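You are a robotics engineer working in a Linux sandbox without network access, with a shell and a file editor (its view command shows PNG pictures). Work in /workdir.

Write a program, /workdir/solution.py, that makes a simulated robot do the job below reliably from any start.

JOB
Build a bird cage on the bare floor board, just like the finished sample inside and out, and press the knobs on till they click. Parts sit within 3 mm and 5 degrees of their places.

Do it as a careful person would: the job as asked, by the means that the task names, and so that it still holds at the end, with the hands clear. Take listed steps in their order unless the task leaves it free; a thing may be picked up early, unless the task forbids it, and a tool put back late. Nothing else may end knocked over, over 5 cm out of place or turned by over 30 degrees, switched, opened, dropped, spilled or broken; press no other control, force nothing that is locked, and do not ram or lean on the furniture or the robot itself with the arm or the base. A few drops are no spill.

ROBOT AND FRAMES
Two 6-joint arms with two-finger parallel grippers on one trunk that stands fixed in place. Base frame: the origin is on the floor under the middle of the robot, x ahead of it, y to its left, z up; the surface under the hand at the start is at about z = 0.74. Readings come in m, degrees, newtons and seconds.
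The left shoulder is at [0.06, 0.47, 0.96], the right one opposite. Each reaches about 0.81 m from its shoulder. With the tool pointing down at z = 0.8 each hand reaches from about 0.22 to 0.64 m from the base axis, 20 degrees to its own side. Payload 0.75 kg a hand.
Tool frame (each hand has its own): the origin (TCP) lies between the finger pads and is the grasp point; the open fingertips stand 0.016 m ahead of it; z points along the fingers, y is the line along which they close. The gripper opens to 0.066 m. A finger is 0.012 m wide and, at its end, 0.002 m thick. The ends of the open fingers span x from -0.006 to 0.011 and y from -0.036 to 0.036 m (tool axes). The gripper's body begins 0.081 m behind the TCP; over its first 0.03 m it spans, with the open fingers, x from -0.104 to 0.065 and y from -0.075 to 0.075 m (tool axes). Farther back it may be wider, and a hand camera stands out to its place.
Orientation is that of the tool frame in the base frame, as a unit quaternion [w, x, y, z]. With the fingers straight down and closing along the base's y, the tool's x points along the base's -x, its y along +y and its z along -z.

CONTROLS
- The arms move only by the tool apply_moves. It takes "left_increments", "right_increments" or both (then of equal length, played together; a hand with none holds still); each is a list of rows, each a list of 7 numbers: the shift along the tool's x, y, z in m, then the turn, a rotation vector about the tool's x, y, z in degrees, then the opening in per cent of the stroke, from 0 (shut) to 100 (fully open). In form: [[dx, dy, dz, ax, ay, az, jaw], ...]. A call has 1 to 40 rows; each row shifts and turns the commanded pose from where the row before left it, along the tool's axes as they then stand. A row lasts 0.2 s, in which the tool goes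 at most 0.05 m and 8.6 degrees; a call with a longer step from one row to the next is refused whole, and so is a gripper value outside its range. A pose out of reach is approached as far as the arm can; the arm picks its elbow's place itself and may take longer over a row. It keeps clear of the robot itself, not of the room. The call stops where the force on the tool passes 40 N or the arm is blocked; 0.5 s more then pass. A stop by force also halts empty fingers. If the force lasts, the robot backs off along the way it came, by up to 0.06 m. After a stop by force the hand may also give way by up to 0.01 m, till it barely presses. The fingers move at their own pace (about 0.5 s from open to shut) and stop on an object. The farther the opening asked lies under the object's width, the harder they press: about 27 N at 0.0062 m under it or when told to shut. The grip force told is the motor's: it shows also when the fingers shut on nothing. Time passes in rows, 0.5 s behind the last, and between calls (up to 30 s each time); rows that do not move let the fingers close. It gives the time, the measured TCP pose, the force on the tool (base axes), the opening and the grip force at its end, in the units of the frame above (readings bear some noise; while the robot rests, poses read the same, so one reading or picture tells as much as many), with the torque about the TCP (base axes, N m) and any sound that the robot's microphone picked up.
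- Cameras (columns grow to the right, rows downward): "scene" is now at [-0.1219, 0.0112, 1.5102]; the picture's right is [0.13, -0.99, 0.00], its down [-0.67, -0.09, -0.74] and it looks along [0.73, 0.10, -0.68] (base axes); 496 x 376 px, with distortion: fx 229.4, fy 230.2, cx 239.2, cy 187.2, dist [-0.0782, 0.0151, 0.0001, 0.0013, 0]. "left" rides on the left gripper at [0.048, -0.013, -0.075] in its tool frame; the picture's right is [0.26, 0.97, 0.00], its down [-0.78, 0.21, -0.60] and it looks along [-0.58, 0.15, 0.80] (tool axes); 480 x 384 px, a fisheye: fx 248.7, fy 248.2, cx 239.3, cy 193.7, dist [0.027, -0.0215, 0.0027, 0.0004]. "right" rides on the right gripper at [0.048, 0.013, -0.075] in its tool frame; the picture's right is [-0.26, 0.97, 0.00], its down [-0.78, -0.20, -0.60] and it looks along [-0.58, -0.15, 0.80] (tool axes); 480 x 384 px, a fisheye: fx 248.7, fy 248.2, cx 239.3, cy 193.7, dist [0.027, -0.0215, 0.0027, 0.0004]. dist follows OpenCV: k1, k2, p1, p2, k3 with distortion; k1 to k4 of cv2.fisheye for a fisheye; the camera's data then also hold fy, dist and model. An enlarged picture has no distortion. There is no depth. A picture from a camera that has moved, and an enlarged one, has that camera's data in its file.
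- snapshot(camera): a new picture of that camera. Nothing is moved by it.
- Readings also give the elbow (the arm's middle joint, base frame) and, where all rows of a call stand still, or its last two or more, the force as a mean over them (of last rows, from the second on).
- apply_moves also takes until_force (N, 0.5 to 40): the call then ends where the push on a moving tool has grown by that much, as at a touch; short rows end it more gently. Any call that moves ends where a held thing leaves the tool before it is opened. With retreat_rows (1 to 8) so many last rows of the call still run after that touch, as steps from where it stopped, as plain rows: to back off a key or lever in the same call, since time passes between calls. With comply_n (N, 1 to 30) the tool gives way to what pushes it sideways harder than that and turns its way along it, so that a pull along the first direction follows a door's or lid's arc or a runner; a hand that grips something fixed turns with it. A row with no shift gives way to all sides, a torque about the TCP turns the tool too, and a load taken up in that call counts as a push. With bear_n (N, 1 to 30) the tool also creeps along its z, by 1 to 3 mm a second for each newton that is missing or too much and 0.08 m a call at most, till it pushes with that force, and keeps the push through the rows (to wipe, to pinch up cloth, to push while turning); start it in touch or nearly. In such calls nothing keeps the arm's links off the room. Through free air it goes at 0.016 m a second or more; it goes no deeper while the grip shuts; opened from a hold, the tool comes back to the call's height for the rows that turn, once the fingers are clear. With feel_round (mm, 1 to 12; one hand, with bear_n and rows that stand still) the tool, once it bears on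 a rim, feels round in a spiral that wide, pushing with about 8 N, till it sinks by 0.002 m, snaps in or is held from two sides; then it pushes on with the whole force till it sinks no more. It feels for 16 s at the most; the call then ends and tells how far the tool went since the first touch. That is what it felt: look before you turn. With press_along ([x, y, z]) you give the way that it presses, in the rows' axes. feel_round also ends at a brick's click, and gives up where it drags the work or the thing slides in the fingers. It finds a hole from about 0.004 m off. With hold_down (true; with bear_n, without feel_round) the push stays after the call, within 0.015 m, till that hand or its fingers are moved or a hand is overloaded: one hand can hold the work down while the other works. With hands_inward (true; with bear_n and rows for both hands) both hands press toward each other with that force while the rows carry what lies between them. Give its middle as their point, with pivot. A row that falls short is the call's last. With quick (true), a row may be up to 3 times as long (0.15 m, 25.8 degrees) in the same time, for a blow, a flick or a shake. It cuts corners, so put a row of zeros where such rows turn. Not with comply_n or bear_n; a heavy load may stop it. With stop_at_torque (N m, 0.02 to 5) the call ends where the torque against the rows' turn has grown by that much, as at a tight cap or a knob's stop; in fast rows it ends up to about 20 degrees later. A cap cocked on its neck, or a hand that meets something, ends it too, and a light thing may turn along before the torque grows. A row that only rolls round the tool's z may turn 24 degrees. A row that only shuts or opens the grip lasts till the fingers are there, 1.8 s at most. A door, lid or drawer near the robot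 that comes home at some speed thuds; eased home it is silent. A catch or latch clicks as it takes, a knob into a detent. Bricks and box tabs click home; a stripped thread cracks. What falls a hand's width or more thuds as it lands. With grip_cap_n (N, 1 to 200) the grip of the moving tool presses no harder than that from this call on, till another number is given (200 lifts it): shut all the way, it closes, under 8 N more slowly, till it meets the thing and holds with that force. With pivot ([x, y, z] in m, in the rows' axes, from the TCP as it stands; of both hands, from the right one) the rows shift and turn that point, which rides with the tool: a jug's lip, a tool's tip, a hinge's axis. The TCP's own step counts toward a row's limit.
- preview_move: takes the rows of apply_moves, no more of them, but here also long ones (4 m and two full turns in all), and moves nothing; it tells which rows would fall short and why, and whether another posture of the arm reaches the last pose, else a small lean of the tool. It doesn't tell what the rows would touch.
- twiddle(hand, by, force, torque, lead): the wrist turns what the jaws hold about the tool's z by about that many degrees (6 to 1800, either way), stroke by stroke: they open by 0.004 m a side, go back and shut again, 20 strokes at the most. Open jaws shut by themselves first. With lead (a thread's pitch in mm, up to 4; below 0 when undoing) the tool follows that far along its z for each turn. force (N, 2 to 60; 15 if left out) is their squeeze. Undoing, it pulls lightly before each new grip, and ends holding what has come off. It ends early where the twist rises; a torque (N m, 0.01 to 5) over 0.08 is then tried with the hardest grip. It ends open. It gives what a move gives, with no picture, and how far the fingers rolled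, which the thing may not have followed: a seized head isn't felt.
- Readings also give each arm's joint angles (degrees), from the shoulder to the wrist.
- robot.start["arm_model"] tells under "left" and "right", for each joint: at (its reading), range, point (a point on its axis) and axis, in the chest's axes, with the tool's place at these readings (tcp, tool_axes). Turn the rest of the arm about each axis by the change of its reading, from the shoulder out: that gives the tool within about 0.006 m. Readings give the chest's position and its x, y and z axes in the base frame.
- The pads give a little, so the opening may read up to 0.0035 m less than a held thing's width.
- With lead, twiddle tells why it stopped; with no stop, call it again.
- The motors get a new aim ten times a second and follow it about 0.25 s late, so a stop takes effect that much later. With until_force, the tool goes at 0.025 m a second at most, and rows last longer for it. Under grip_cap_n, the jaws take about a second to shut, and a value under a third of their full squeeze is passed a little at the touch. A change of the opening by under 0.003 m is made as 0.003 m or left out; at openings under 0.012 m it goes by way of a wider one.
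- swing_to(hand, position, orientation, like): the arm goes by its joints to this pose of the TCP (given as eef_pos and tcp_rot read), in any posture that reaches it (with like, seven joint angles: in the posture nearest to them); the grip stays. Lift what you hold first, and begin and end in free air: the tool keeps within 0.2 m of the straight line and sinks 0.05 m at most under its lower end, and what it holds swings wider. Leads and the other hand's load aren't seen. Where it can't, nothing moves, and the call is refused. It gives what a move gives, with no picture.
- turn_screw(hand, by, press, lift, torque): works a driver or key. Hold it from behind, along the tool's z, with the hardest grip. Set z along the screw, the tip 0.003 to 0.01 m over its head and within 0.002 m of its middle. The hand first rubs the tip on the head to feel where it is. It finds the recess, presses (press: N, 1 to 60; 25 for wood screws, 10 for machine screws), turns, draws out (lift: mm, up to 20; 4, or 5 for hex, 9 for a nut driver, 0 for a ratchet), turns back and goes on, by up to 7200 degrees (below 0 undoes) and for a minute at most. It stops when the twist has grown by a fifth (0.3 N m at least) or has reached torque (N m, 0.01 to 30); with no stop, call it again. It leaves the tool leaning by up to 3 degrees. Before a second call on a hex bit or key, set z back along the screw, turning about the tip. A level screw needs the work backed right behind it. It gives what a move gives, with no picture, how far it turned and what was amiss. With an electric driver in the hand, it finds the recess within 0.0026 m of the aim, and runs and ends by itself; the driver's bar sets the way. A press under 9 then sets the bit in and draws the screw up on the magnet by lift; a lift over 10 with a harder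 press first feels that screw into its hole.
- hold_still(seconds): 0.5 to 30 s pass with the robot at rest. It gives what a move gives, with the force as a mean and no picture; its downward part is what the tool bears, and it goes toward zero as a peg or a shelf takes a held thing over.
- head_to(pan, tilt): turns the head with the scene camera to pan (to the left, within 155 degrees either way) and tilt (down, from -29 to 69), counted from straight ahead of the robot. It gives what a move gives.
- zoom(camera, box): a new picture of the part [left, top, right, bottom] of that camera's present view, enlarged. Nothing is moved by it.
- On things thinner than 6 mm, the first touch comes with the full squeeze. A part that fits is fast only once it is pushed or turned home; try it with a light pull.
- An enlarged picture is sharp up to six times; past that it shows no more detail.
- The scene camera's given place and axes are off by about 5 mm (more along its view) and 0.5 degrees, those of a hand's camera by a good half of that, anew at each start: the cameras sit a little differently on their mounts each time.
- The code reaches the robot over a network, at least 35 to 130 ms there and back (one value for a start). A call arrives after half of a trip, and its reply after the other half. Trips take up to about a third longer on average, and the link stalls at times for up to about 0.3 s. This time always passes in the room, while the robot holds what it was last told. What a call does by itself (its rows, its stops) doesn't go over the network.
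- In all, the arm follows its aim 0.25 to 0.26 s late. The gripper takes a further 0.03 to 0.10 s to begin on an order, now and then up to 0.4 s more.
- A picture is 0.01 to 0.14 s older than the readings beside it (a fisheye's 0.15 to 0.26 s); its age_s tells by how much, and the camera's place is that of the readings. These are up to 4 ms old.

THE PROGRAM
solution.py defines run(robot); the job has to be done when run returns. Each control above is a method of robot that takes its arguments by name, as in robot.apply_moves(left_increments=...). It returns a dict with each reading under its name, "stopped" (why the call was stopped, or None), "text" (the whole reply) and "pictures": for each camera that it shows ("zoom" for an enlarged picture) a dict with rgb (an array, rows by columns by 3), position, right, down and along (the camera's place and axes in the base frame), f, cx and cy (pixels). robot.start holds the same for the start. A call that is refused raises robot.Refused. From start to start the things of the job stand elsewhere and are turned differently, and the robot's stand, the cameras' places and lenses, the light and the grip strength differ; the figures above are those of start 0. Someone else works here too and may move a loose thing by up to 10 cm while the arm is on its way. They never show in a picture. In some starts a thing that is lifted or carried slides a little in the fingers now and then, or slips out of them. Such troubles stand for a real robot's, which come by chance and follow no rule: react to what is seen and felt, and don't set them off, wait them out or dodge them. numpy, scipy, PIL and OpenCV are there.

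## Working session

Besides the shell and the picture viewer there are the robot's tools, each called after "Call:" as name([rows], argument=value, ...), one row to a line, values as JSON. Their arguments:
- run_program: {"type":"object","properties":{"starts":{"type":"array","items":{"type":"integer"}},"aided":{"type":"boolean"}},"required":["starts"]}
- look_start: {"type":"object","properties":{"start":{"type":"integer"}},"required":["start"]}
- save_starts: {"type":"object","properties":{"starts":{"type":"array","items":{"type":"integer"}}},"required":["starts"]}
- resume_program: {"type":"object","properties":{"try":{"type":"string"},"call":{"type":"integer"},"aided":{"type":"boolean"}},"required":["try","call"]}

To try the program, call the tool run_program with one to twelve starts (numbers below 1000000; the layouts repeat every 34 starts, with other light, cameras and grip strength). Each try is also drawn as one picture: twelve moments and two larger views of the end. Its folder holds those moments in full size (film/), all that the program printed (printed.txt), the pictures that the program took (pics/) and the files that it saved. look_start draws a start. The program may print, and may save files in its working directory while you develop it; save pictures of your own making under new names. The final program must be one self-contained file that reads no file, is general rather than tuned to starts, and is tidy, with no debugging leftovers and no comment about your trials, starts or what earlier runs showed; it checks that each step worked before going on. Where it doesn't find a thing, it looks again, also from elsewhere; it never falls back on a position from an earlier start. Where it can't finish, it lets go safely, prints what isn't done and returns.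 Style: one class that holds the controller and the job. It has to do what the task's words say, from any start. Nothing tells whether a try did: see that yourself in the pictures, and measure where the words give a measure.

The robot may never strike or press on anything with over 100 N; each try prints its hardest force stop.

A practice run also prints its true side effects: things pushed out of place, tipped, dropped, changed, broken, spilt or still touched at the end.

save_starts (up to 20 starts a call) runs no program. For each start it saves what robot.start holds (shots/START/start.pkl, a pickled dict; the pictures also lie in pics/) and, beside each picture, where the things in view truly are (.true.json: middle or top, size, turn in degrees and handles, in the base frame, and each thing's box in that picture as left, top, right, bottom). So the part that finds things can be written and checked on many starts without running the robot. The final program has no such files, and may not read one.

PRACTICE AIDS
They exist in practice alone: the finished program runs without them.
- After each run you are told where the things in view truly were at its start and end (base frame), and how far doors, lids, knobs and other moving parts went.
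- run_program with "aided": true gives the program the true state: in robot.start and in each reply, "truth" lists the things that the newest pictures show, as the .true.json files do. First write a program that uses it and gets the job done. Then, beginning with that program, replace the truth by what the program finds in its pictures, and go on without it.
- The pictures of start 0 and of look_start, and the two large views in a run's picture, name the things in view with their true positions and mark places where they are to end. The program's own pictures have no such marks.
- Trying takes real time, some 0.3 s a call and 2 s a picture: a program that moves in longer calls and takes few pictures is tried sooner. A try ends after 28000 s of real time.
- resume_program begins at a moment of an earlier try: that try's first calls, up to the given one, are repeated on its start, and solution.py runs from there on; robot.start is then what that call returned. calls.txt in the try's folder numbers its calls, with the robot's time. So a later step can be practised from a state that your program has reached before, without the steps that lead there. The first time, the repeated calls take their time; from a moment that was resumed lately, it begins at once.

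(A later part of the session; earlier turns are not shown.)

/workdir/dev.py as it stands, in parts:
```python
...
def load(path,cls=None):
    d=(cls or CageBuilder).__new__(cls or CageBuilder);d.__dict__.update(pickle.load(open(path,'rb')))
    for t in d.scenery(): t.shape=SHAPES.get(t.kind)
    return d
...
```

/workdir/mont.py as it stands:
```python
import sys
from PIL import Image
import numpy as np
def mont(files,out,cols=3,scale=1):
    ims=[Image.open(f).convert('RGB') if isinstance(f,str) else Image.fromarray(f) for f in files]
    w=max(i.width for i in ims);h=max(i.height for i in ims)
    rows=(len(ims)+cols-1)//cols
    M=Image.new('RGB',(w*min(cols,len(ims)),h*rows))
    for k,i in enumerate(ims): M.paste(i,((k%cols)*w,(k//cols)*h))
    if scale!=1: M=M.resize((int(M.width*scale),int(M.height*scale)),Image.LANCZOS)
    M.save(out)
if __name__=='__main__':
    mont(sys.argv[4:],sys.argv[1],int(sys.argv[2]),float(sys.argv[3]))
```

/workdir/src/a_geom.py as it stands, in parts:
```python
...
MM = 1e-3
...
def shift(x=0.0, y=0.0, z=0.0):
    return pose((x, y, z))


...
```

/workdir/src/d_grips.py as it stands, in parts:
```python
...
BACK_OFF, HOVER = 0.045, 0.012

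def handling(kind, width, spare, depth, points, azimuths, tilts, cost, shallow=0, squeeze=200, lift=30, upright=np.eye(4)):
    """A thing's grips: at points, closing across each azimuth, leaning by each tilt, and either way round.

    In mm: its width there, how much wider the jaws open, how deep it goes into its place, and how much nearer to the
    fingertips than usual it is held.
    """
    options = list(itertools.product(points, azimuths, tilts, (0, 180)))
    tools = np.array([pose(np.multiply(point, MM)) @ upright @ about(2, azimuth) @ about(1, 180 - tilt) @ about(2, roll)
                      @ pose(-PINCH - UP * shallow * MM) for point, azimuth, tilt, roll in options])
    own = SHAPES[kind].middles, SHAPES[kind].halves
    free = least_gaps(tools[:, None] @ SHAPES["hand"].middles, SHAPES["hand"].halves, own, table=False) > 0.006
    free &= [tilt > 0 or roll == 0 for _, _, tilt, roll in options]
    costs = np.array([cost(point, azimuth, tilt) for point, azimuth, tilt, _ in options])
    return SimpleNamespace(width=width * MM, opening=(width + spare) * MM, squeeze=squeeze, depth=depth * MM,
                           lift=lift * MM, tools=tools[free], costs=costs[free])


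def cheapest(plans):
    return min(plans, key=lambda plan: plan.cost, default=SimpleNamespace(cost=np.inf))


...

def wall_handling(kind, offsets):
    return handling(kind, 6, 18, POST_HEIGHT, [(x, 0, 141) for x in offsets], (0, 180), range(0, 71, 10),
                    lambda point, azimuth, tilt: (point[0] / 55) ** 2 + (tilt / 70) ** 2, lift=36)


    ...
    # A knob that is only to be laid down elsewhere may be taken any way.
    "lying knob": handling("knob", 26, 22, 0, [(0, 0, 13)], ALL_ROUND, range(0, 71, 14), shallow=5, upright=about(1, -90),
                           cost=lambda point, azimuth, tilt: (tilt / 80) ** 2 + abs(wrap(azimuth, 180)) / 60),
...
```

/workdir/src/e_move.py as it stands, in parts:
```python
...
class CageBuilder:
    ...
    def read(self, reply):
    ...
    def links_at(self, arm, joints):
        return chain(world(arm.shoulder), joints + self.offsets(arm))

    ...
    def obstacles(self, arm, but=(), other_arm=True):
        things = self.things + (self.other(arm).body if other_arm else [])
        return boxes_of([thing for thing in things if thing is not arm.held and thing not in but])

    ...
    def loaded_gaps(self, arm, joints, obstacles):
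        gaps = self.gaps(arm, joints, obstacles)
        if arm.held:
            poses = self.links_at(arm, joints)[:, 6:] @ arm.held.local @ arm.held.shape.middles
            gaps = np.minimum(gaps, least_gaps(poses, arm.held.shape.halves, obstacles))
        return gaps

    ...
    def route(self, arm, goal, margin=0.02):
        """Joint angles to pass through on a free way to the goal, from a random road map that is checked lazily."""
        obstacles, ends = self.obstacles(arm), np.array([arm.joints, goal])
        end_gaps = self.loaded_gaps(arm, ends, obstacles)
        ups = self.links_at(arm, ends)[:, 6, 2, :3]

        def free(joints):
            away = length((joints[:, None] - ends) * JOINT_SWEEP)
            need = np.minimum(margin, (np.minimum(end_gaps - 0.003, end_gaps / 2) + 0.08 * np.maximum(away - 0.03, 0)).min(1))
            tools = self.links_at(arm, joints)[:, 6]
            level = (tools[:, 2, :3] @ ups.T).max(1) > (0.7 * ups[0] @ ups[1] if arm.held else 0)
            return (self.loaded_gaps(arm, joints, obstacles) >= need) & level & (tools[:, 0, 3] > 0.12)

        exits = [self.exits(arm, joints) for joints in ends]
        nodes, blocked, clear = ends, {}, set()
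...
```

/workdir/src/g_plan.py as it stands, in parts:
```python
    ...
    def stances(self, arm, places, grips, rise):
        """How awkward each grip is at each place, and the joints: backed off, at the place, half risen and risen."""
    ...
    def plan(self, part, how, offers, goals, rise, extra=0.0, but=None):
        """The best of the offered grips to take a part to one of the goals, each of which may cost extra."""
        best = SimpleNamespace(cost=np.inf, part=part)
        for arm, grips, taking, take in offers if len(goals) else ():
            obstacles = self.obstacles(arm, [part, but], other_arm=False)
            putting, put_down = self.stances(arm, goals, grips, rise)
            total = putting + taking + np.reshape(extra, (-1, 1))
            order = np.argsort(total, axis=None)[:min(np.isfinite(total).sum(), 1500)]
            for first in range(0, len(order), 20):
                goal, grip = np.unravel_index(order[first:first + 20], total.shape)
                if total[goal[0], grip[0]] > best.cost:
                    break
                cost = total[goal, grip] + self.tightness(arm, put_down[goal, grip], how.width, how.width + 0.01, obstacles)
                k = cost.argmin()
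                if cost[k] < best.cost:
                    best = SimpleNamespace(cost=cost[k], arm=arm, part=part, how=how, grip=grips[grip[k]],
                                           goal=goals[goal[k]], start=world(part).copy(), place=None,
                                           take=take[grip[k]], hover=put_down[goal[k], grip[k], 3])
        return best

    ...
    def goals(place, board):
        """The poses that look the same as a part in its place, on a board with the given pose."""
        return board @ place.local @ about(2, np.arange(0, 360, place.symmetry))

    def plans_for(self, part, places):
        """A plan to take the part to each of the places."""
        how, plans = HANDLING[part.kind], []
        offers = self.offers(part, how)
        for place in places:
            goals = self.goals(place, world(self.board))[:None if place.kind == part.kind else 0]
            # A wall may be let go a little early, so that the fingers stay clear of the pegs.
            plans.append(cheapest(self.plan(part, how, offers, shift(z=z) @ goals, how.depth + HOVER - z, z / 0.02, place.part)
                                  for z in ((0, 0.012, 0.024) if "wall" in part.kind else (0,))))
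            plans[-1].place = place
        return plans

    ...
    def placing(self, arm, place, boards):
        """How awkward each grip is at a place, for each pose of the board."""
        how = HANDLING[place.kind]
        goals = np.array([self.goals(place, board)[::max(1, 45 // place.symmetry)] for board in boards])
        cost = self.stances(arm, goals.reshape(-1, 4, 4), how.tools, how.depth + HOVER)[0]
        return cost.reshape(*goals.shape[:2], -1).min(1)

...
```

```bash
cd /workdir && cat runs/018_start1/printed.txt | cut -c1-220 | grep -v '^$' | head -80
```

```text
== @437 t=633 fit door wall 3/wallR left cost 0.1 tilt 0 to [399.83 141.45 760.  ]
  [99@442] match scene+left ok door wall 3/wallR:0.84/678 wallR:0.86/426 short wall 2/wallR:0.83/689 all 0.84 strain 1.5 moved [-0.18 -0.11  0.01] [ 0.01 -0.02 -0.  ] 0.1s
   jaws @445 0 -> 5.0
  [100@451] match scene+left+right ok door wall 3/wallR:0.82/1070 board:0.91/254 perch 1/postR:0.93/324 all 0.82 strain 3.0 moved [ 0.33 -0.06  0.63] [-0.05 -0.11 -0.12] 0.3s
  [101@457] match scene+right+scene+right ok door wall 3/wallR:0.92/949 board:0.90/295 perch 1/postR:0.97/299 all 0.84 strain 3.0 moved [ 0.11  0.05 -0.19] [0.02 0.06 0.  ] 0.4s
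   corners [ 1.35  0.54  2.02  2.75  0.25 10.24]
  [102@464] match scene+right+scene+right ok door wall 3/wallR:0.88/1097 board:0.93/290 perch 1/postR:0.97/298 all 0.84 strain 2.3 moved [-0.28  0.3  -0.23] [0.09 0.1  0.02] 0.4s
   corners [ 0.43 -0.15 -5.1   1.83 -0.1   2.51]
  [103@469] match scene+right+scene+right ok door wall 3/wallR:0.85/1091 board:0.92/290 perch 1/postR:0.97/298 all 0.80 strain 2.2 moved [0.24 0.1  0.13] [ 0.02 -0.06 -0.  ] 0.4s
   corners [-1.39  0.55 -5.93 -0.22  0.61  1.51]
  [104@476] match scene+right+scene+right ok door wall 3/wallR:0.83/1152 board:0.92/290 perch 1/postR:0.97/299 all 0.77 strain 2.0 moved [ 0.09 -0.24  0.3 ] [-0.05 -0.02  0.01] 0.4s
   corners [ -1.69   0.7  -12.33  -0.88   0.9   -4.82]
  [105@483] match scene+left+right ok door wall 3/wallR:0.79/902 board:0.76/395 perch 1/postR:0.93/383 all 0.81 strain 2.9 moved [-0.11  0.49  0.  ] [ 0.01 -0.01  0.17] 0.4s
  [106@492] best_of scene knob 2 n=32 worth 0.00 at [466.69 185.3  750.5 ] 59 0.6s
  [107@492] best_of scene knob 2 n=0 worth 0.00 at [466.69 185.3  750.5 ] 59 0.0s
  [108@492] best_of scene knob 2 n=32 worth 0.43 at [465.61 173.34 750.5 ] -104 0.6s
  [109@493] match scene BAD knob 2:0.33/18 all 0.25 strain 0.2 moved [0. 0. 0.] [0. 0. 0.] 0.0s
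== @493 t=704 fit short wall 2/wallR left cost 2.9 tilt 50 to [488.79  50.01 784.  ]
  [110@497] match scene+left ok short wall 2/wallR:0.84/672 wallR:0.82/507 all 0.83 strain 1.5 moved [ 0.21  0.18 -0.01] [0.01 0.   0.09] 0.1s
   jaws @500 0 -> 4.8
  [111@506] match scene+left+right ok short wall 2/wallR:0.72/690 board:0.88/96 perch 1/postR:0.48/84 all 0.68 strain 2.2 moved [ 0.2  -2.7   0.58] [-0.52 -0.2  -0.23] 0.4s
  [112@512] match scene+right+scene+right ok short wall 2/wallR:0.67/1065 board:0.70/266 perch 1/postR:0.78/353 all 0.73 strain 6.6 moved [-0.59  1.26 -0.19] [0.4  0.2  0.09] 0.5s
   corners [-2.28  2.21  6.99 -0.81  2.62 13.95]
  [113@519] match scene+right+scene+right ok short wall 2/wallR:0.71/1146 board:0.70/266 perch 1/postR:0.79/353 all 0.75 strain 3.2 moved [-0.28  0.18  0.34] [0.04 0.05 0.16] 0.5s
   corners [ 0.9   1.84 -2.43  2.47  2.32  5.95]
  [114@524] match scene+right+scene+right ok short wall 2/wallR:0.64/1171 board:0.73/264 perch 1/postR:0.79/356 all 0.65 strain 3.0 moved [ 0.08 -0.04 -0.09] [-0.01 -0.07  0.03] 0.5s
   corners [-2.63  0.22 -7.45 -1.52  0.81  0.36]
  [115@532] match scene+right+scene+left+right ok short wall 2/wallR:0.65/1449 board:0.71/263 perch 1/postR:0.79/357 all 0.63 strain 3.4 moved [-0.53 -1.28  0.64] [-0.2   0.11 -0.18] 0.6s
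   corners [ -3.01   1.3  -11.96  -2.22   1.23  -4.08]
  [116@539] match scene+left+right ok short wall 2/wallR:0.84/590 board:0.61/234 perch 1/postR:0.76/239 all 0.63 strain 3.9 moved [ 0.37  0.7  -0.  ] [-0.04 -0.04 -0.28] 0.4s
  [117@545] best_of scene knob 2 n=32 worth 0.00 at [465.61 173.34 750.5 ] -104 0.6s
  [118@545] best_of scene knob 2 n=0 worth 0.00 at [465.61 173.34 750.5 ] -104 0.0s
  [119@545] best_of scene knob 2 n=32 worth 0.00 at [465.61 173.34 750.5 ] -104 0.6s
== @545 t=774 fit roof right cost 0.7 tilt 30 to [383.88  75.39 918.  ]
  [120@549] match scene+right ok roof:0.85/647 all 0.84 strain 1.0 moved [ 0.11 -0.02  0.  ] [0.   0.   0.06] 0.1s
   jaws @552 0 -> 21.0
  [121@558] match scene+left+right ok roof:0.72/687 board:0.67/162 perch 1/postR:0.56/292 all 0.58 strain 4.0 moved [ 0.06  0.43 -0.07] [0.77 0.16 0.31] 0.5s
  [122@562] match scene+left+right ok roof:0.54/658 board:0.76/189 perch 1/postR:0.48/281 all 0.52 strain 2.3 moved [0.15 0.2  0.06] [ 0.33 -0.18  0.1 ] 0.5s
  [123@569] match scene+left+right BAD roof:0.20/692 board:0.53/194 perch 1/postR:0.56/264 all 0.31 strain 1.8 moved [0. 0. 0.] [0. 0. 0.] 0.5s
  [124@569] match scene+left+right ok roof:0.42/706 board:0.53/197 perch 1/postR:0.57/254 all 0.36 strain 2.5 moved [-0.49  3.6   2.26] [ 6.13 -1.1   0.22] 0.5s
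   plug off [-0.11  5.92 14.19] [ 7.43 -0.28 -0.03] tool [ 0.22  2.01 13.97]
  [125@573] match scene+left+right ok roof:0.42/677 board:0.78/157 perch 1/postR:0.52/257 all 0.48 strain 2.5 moved [ 0.2   0.12 -0.14] [ 0.26 -0.07 -0.01] 0.5s
  [126@580] match scene+left+right BAD roof:0.25/706 board:0.62/205 perch 1/postR:0.56/255 all 0.35 strain 2.1 moved [0. 0. 0.] [0. 0. 0.] 0.5s
  [127@580] match scene+left+right ok roof:0.53/741 board:0.63/204 perch 1/postR:0.57/246 all 0.42 strain 2.3 moved [0.51 2.72 0.17] [ 6.47 -1.37  0.19] 0.6s
   plug off [ 0.31  5.21 13.4 ] [ 7.97 -0.16 -0.5 ] tool [ 0.45  0.92 13.25]
the right arm can't move straight there
  TEXT 582 heard: thud
  [128@586] best_of scene knob 2 n=32 worth 0.00 at [465.61 173.34 750.5 ] -104 0.5s
  [129@586] best_of scene knob 2 n=0 worth 0.00 at [465.61 173.34 750.5 ] -104 0.0s
  [130@586] best_of scene knob 2 n=32 worth 0.00 at [465.61 173.34 750.5 ] -104 0.4s
  [131@586] best_of scene knob 3 n=32 worth 0.00 at [ 411.14 -204.76  750.5 ] 96 0.5s
  [132@586] best_of scene knob 3 n=0 worth 0.00 at [ 411.14 -204.76  750.5 ] 96 0.0s
  [133@586] best_of scene knob 3 n=32 worth 0.00 at [ 411.14 -204.76  750.5 ] 96 0.5s
the roof can't be brought to its place
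```

View /workdir/runs/018_start1/film.png

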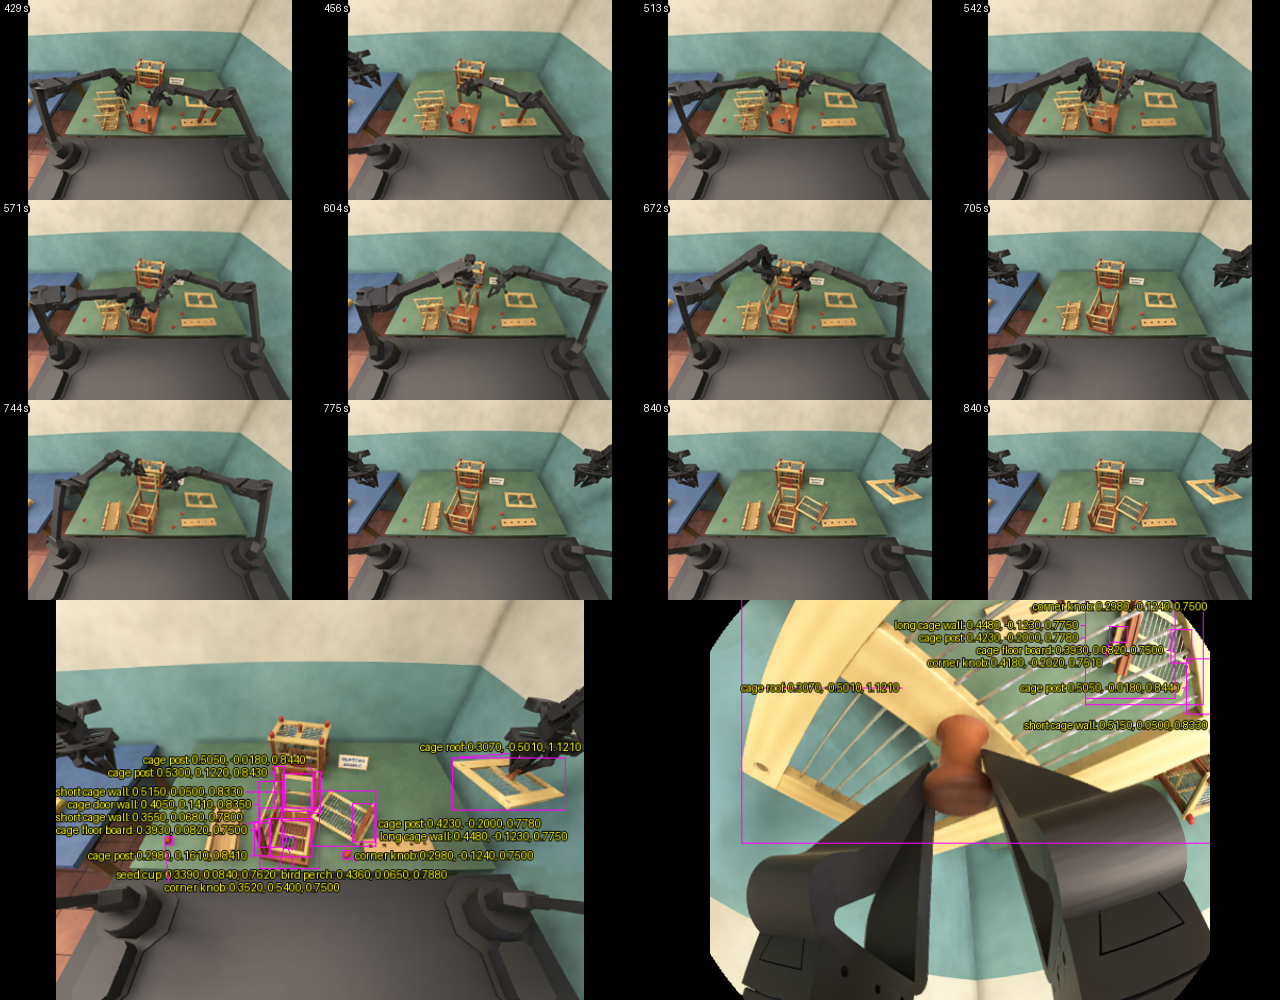

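```bash
cd /workdir && python3 mont.py m.png 1 0.75 runs/018_start1/v121.jpg runs/018_start1/v122.jpg runs/018_start1/v124.jpg
```

```text
(no output)
```

View /workdir/m.png

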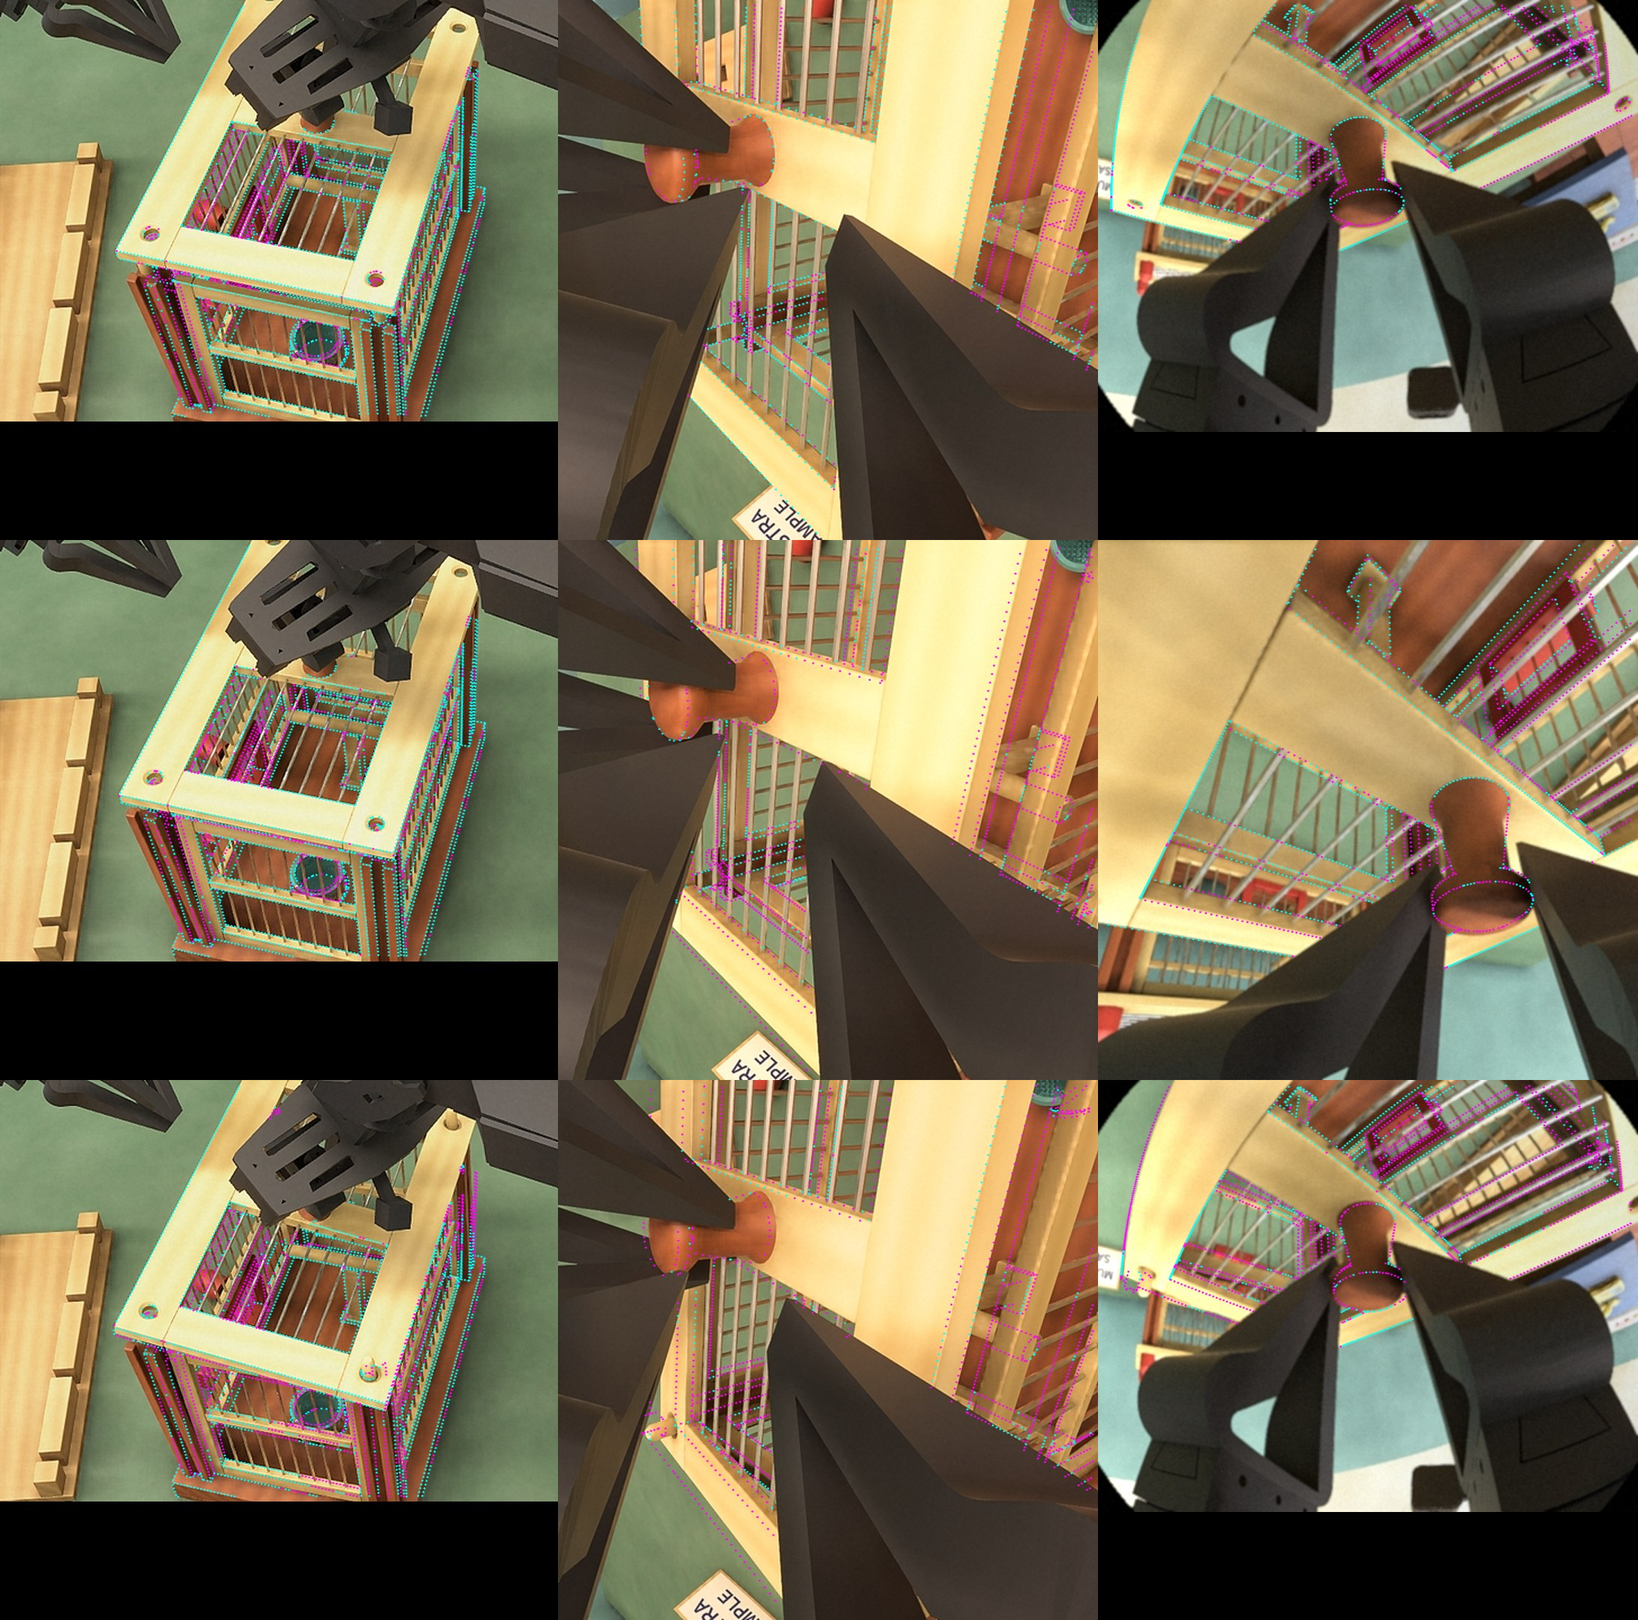

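```bash
cd /workdir && python3 mont.py m.png 1 0.75 runs/018_start1/v105.jpg runs/018_start1/v111.jpg runs/018_start1/v116.jpg; ls runs/018_start1/pics | tail -70 | grep png | tr '\n' ' '
```

```text
571_zoom.png 572_zoom.png 576_zoom.png 577_zoom.png 578_zoom.png 579_zoom.png 580_zoom.png 585_zoom.png 586_zoom.png 587_zoom.png 590_zoom.png 591_zoom.png 592_zoom.png 593_scene.png 596_zoom.png 597_right.png 604_zoom.png 605_zoom.png 606_right.png 608_zoom.png 609_zoom.png 610_zoom.png 615_zoom.png 616_zoom.png 617_right.png 620_zoom.png 621_zoom.png 622_right.png 627_zoom.png 628_zoom.png 629_right.png 632_zoom.png 633_zoom.png 634_zoom.png 635_scene.png 
```

View /workdir/m.png

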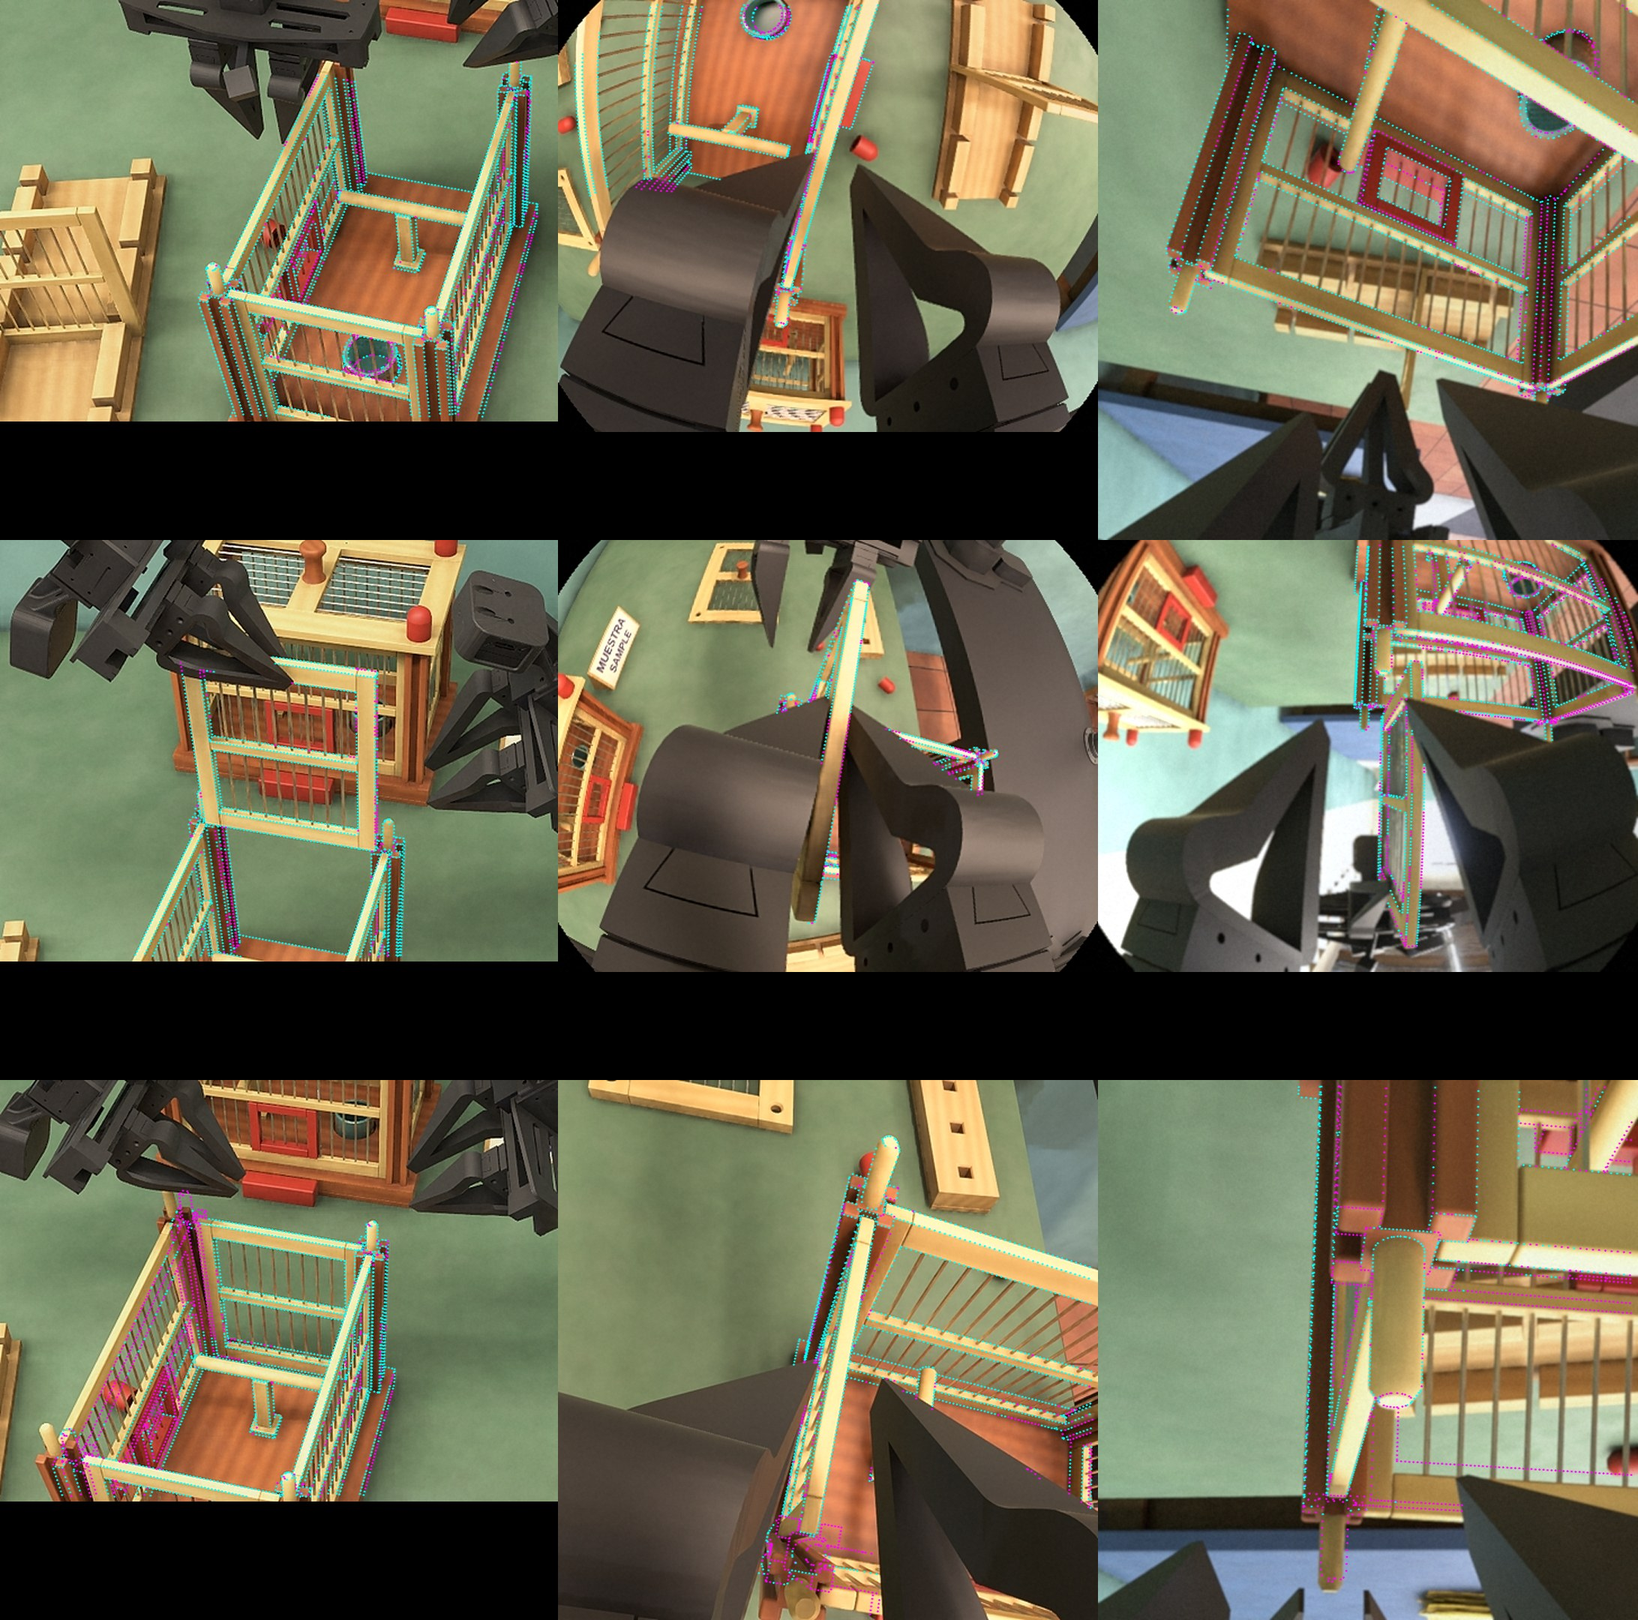

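```bash
cd /workdir && ls runs/018_start1/pics | wc -l; ls runs/018_start1/film; python3 mont.py m.png 3 1.1 runs/018_start1/pics/57[6-9]_zoom.png runs/018_start1/pics/580_zoom.png runs/018_start1/pics/585_zoom.png
```

```text
172
00_429s.png
01_456s.png
02_513s.png
03_542s.png
04_571s.png
05_604s.png
06_672s.png
07_705s.png
08_744s.png
09_775s.png
10_840s.png
11_840s.png
```

View /workdir/m.png

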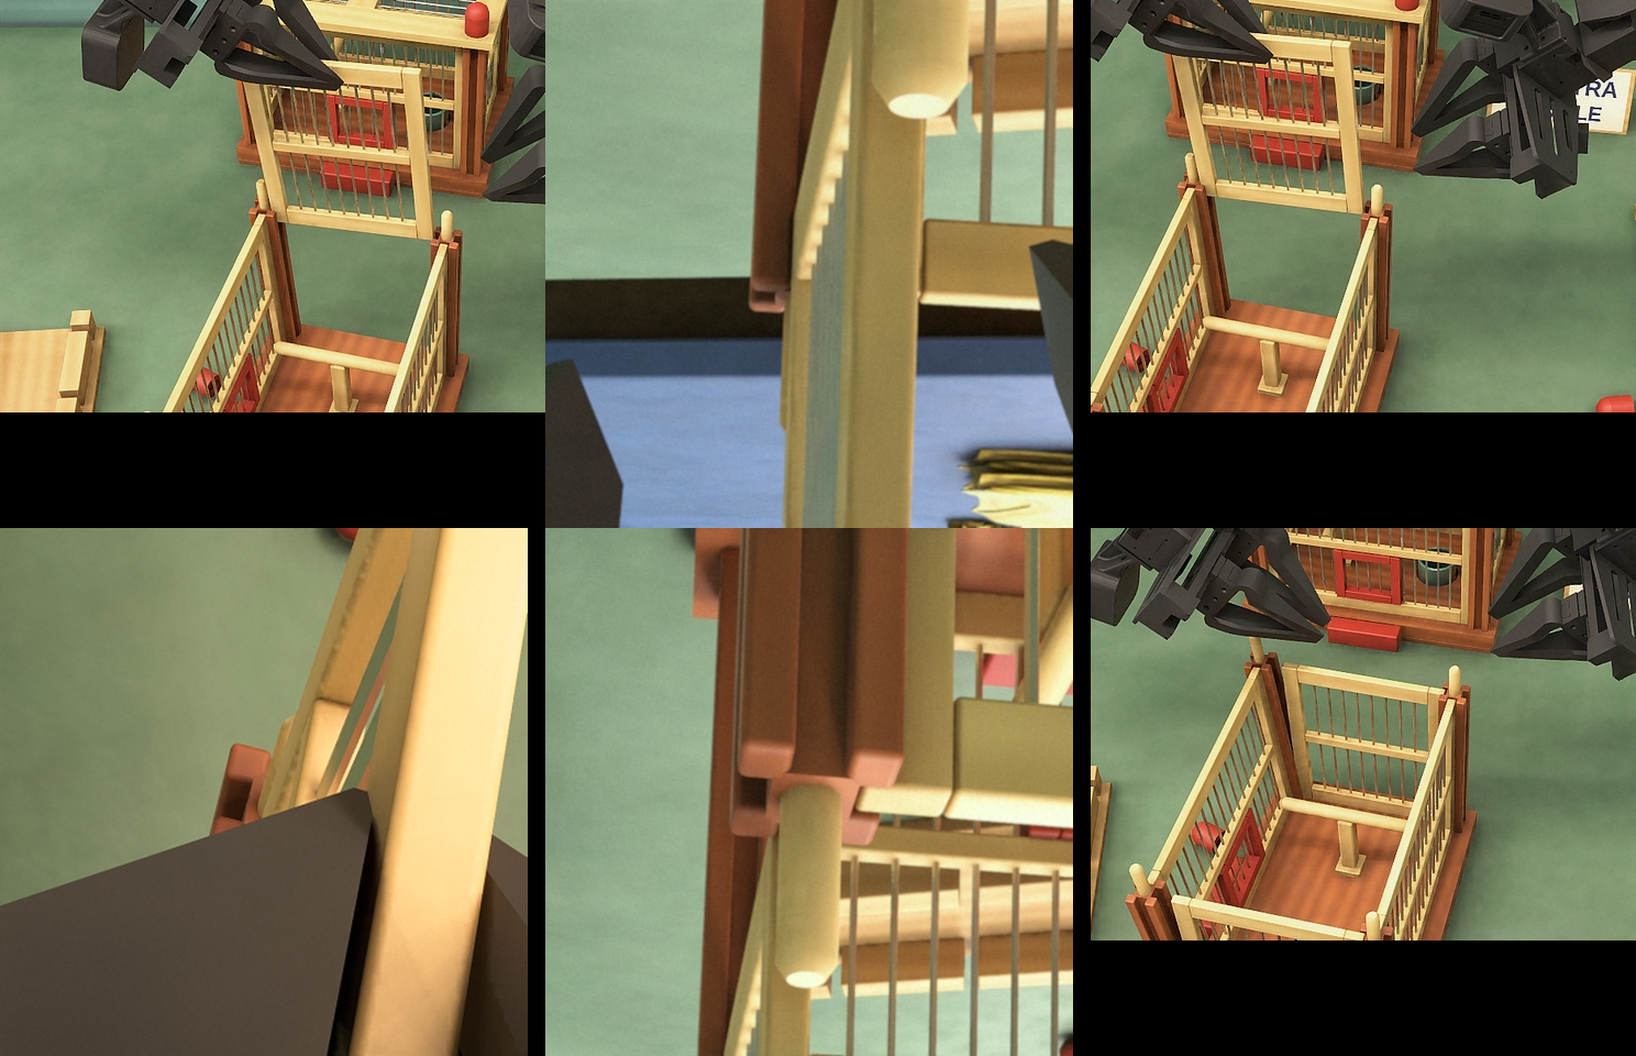

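```bash
cd /workdir
cat > t14.py <<'E'
from t_sim import *
for s in (9,13,24):
    d=load(f'v/sim{s}.pkl',Sim)
    for a in d.arms:
        if a.held:
            pl=cheapest(d.plans_for(a.held,[p for p in d.places if p.kind==a.held.kind and not p.part]))
            print(s,a.name,a.joints,pl.hover, d.loaded_gaps(a,np.array([a.joints,pl.hover]),d.obstacles(a)))
E
python3 t14.py
```

```text
9 left [-53.8   57.99  50.6  -91.1   32.61 -78.83] [-55.76  41.79  84.19  88.59  65.81  56.88] [0.02 0.01]
13 left [-52.54  58.79  49.01 -89.31  34.34 -80.29] [-69.43  50.65  66.38  85.18  65.17  66.77] [0.02 0.01]
24 left [ -59.95   53.52   49.54  -53.78   32.52 -114.85] [-67.47  47.59  62.03  65.79  61.29  82.78] [0.02 0.01]
```

```bash
cd /workdir && cp -r src src_ctx3 && python3 - <<'E'
def sub(p, pairs):
    s=open(p).read()
    for a,b in pairs:
        assert s.count(a)==1,(p,a,s.count(a))
        s=s.replace(a,b)
    open(p,'w').write(s)
sub('src/d_grips.py',[
('''def handling(kind, width, spare, depth, points, azimuths, tilts, cost, shallow=0, squeeze=200, lift=30, upright=np.eye(4)):
''','''def handling(kind, width, spare, depth, points, azimuths, tilts, cost, shallow=0, squeeze=200, lift=30, drop=0,
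             upright=np.eye(4)):
'''),
('''    In mm: its width there, how much wider the jaws open, how deep it goes into its place, and how much nearer to the
    fingertips than usual it is held.
''','''    In mm: its width there, how much wider the jaws open, how deep it goes into its place, how much nearer to the
    fingertips than usual it is held, how far it is lifted when taken, and how far it slides home by its own weight.
'''),
("lift=lift * MM, tools","lift=lift * MM, drop=drop * MM, tools"),
('''def wall_handling(kind, offsets):
''','''def wall_handling(kind, offsets):
    """A wall is let go in its grooves before it is home: held lower down, its corners would lever the posts over."""
'''),
("(tilt / 70) ** 2, lift=36)","(tilt / 70) ** 2, lift=36, drop=55)"),
('handling("knob", 26, 22, 0,','handling("knob", 24.5, 23.5, 0,'),
])
sub('src/g_plan.py',[
("putting, put_down = self.stances(arm, goals, grips, rise)","putting, put_down = self.stances(arm, shift(z=how.drop) @ goals, grips, rise - how.drop)"),
('''            # A wall may be let go a little early, so that the fingers stay clear of the pegs.
            plans.append(cheapest(self.plan(part, how, offers, shift(z=z) @ goals, how.depth + HOVER - z, z / 0.02, place.part)
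                                  for z in ((0, 0.012, 0.024) if "wall" in part.kind else (0,))))
''','''            plans.append(self.plan(part, how, offers, goals, how.depth + HOVER, but=place.part))
'''),
("cost = self.stances(arm, goals.reshape(-1, 4, 4), how.tools, how.depth + HOVER)[0]","cost = self.stances(arm, shift(z=how.drop) @ goals.reshape(-1, 4, 4), how.tools, how.depth + HOVER - how.drop)[0]"),
])
sub('src/e_move.py',[
("        ups = self.links_at(arm, ends)[:, 6, 2, :3]\n","        ups = self.links_at(arm, ends)[:, 6, 2, :3]\n        steady = 0.8 if arm.held and arm.held.kind in (\"cup\", \"roof\") else 0\n"),
("> (0.7 * ups[0] @ ups[1] if arm.held else 0)","> steady * ups[0] @ ups[1]"),
])
E
python3 t_sim.py 9 13 16 20 24 28 2>&1 | cut -c1-420
```

```text
 9 0 (0.44,0.02,15) 13s sim 35s > knob3L1.8 PULL-boardL5.1 Traceback (most recent call last):
  File "/workdir/t_sim.py", line 48, in study
    with contextlib.redirect_stdout(out): d.build(False)
                                          ~~~~~~~^^^^^^^
  File "<string>", line 1954, in build
  File "<string>", line 1906, in next_step
  File "<string>", line 1764, in drag
  File "/workdir/t_sim.py", line 36, in pull
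    def pull(self,plan): self.log.append(f'PULL-{plan.part.kind.split()[0]}{plan.arm.name[0].upper()}{plan.cost:.1f}');super().pull(plan)
                                                                                                                       ~~~~~~~~~~~~^^^^^^
  File "<string>", line 1752, in pull
  File "<string>", line 1392, in views_of
  File "<string>", line 1199, in picture
  File "<string>", line 930, in call
AttributeError: 'types.SimpleNamespace' object has no attribute 'zoom'
 | 
13 0 (0.47,0.06,-125) 14s sim 73s > knob3L2.7 > knob2R2.7 PULL-boardR10.0 Traceback (most recent call last):
  File "/workdir/t_sim.py", line 48, in study
    with contextlib.redirect_stdout(out): d.build(False)
                                          ~~~~~~~^^^^^^^
  File "<string>", line 1954, in build
  File "<string>", line 1906, in next_step
  File "<string>", line 1764, in drag
  File "/workdir/t_sim.py", line 36, in pull
    def pull(self,plan): self.log.append(f'PULL-{plan.part.kind.split()[0]}{plan.arm.name[0].upper()}{plan.cost:.1f}');super().pull(plan)
                                                                                                                       ~~~~~~~~~~~~^^^^^^
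  File "<string>", line 1752, in pull
  File "<string>", line 1392, in views_of
  File "<string>", line 1199, in picture
  File "<string>", line 930, in call
AttributeError: 'types.SimpleNamespace' object has no attribute 'zoom'
 | 
16 0 (0.38,0.00,75) 13s sim 18s PULL-boardL0.6 Traceback (most recent call last):
  File "/workdir/t_sim.py", line 48, in study
    with contextlib.redirect_stdout(out): d.build(False)
                                          ~~~~~~~^^^^^^^
  File "<string>", line 1954, in build
  File "<string>", line 1906, in next_step
  File "<string>", line 1764, in drag
  File "/workdir/t_sim.py", line 36, in pull
    def pull(self,plan): self.log.append(f'PULL-{plan.part.kind.split()[0]}{plan.arm.name[0].upper()}{plan.cost:.1f}');super().pull(plan)
                                                                                                                       ~~~~~~~~~~~~^^^^^^
  File "<string>", line 1752, in pull
  File "<string>", line 1392, in views_of
  File "<string>", line 1199, in picture
  File "<string>", line 930, in call
AttributeError: 'types.SimpleNamespace' object has no attribute 'zoom'
 | 
20 0 (0.48,-0.03,-56) 16s sim 99s > cupL0.9 > knob4L2.7 > knob2L3.6 PULL-boardR18.7 Traceback (most recent call last):
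  File "/workdir/t_sim.py", line 48, in study
    with contextlib.redirect_stdout(out): d.build(False)
                                          ~~~~~~~^^^^^^^
  File "<string>", line 1954, in build
  File "<string>", line 1906, in next_step
  File "<string>", line 1764, in drag
  File "/workdir/t_sim.py", line 36, in pull
    def pull(self,plan): self.log.append(f'PULL-{plan.part.kind.split()[0]}{plan.arm.name[0].upper()}{plan.cost:.1f}');super().pull(plan)
                                                                                                                       ~~~~~~~~~~~~^^^^^^
  File "<string>", line 1752, in pull
  File "<string>", line 1392, in views_of
  File "<string>", line 1199, in picture
  File "<string>", line 930, in call
AttributeError: 'types.SimpleNamespace' object has no attribute 'zoom'
 | 
24 0 (0.42,0.05,180) 15s sim 79s > cupL1.0 > knob1L2.8 PULL-boardR0.3 Traceback (most recent call last):
  File "/workdir/t_sim.py", line 48, in study
    with contextlib.redirect_stdout(out): d.build(False)
                                          ~~~~~~~^^^^^^^
  File "<string>", line 1954, in build
  File "<string>", line 1906, in next_step
  File "<string>", line 1764, in drag
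  File "/workdir/t_sim.py", line 36, in pull
    def pull(self,plan): self.log.append(f'PULL-{plan.part.kind.split()[0]}{plan.arm.name[0].upper()}{plan.cost:.1f}');super().pull(plan)
                                                                                                                       ~~~~~~~~~~~~^^^^^^
  File "<string>", line 1752, in pull
  File "<string>", line 1392, in views_of
  File "<string>", line 1199, in picture
  File "<string>", line 930, in call
AttributeError: 'types.SimpleNamespace' object has no attribute 'zoom'
 | 
28 0 (0.50,-0.00,-30) 14s sim 62s > knob3R3.4 PULL-boardL14.7 Traceback (most recent call last):
  File "/workdir/t_sim.py", line 48, in study
    with contextlib.redirect_stdout(out): d.build(False)
                                          ~~~~~~~^^^^^^^
  File "<string>", line 1954, in build
  File "<string>", line 1906, in next_step
  File "<string>", line 1764, in drag
  File "/workdir/t_sim.py", line 36, in pull
    def pull(self,plan): self.log.append(f'PULL-{plan.part.kind.split()[0]}{plan.arm.name[0].upper()}{plan.cost:.1f}');super().pull(plan)
                                                                                                                       ~~~~~~~~~~~~^^^^^^
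  File "<string>", line 1752, in pull
  File "<string>", line 1392, in views_of
  File "<string>", line 1199, in picture
  File "<string>", line 930, in call
AttributeError: 'types.SimpleNamespace' object has no attribute 'zoom'
 | 
```

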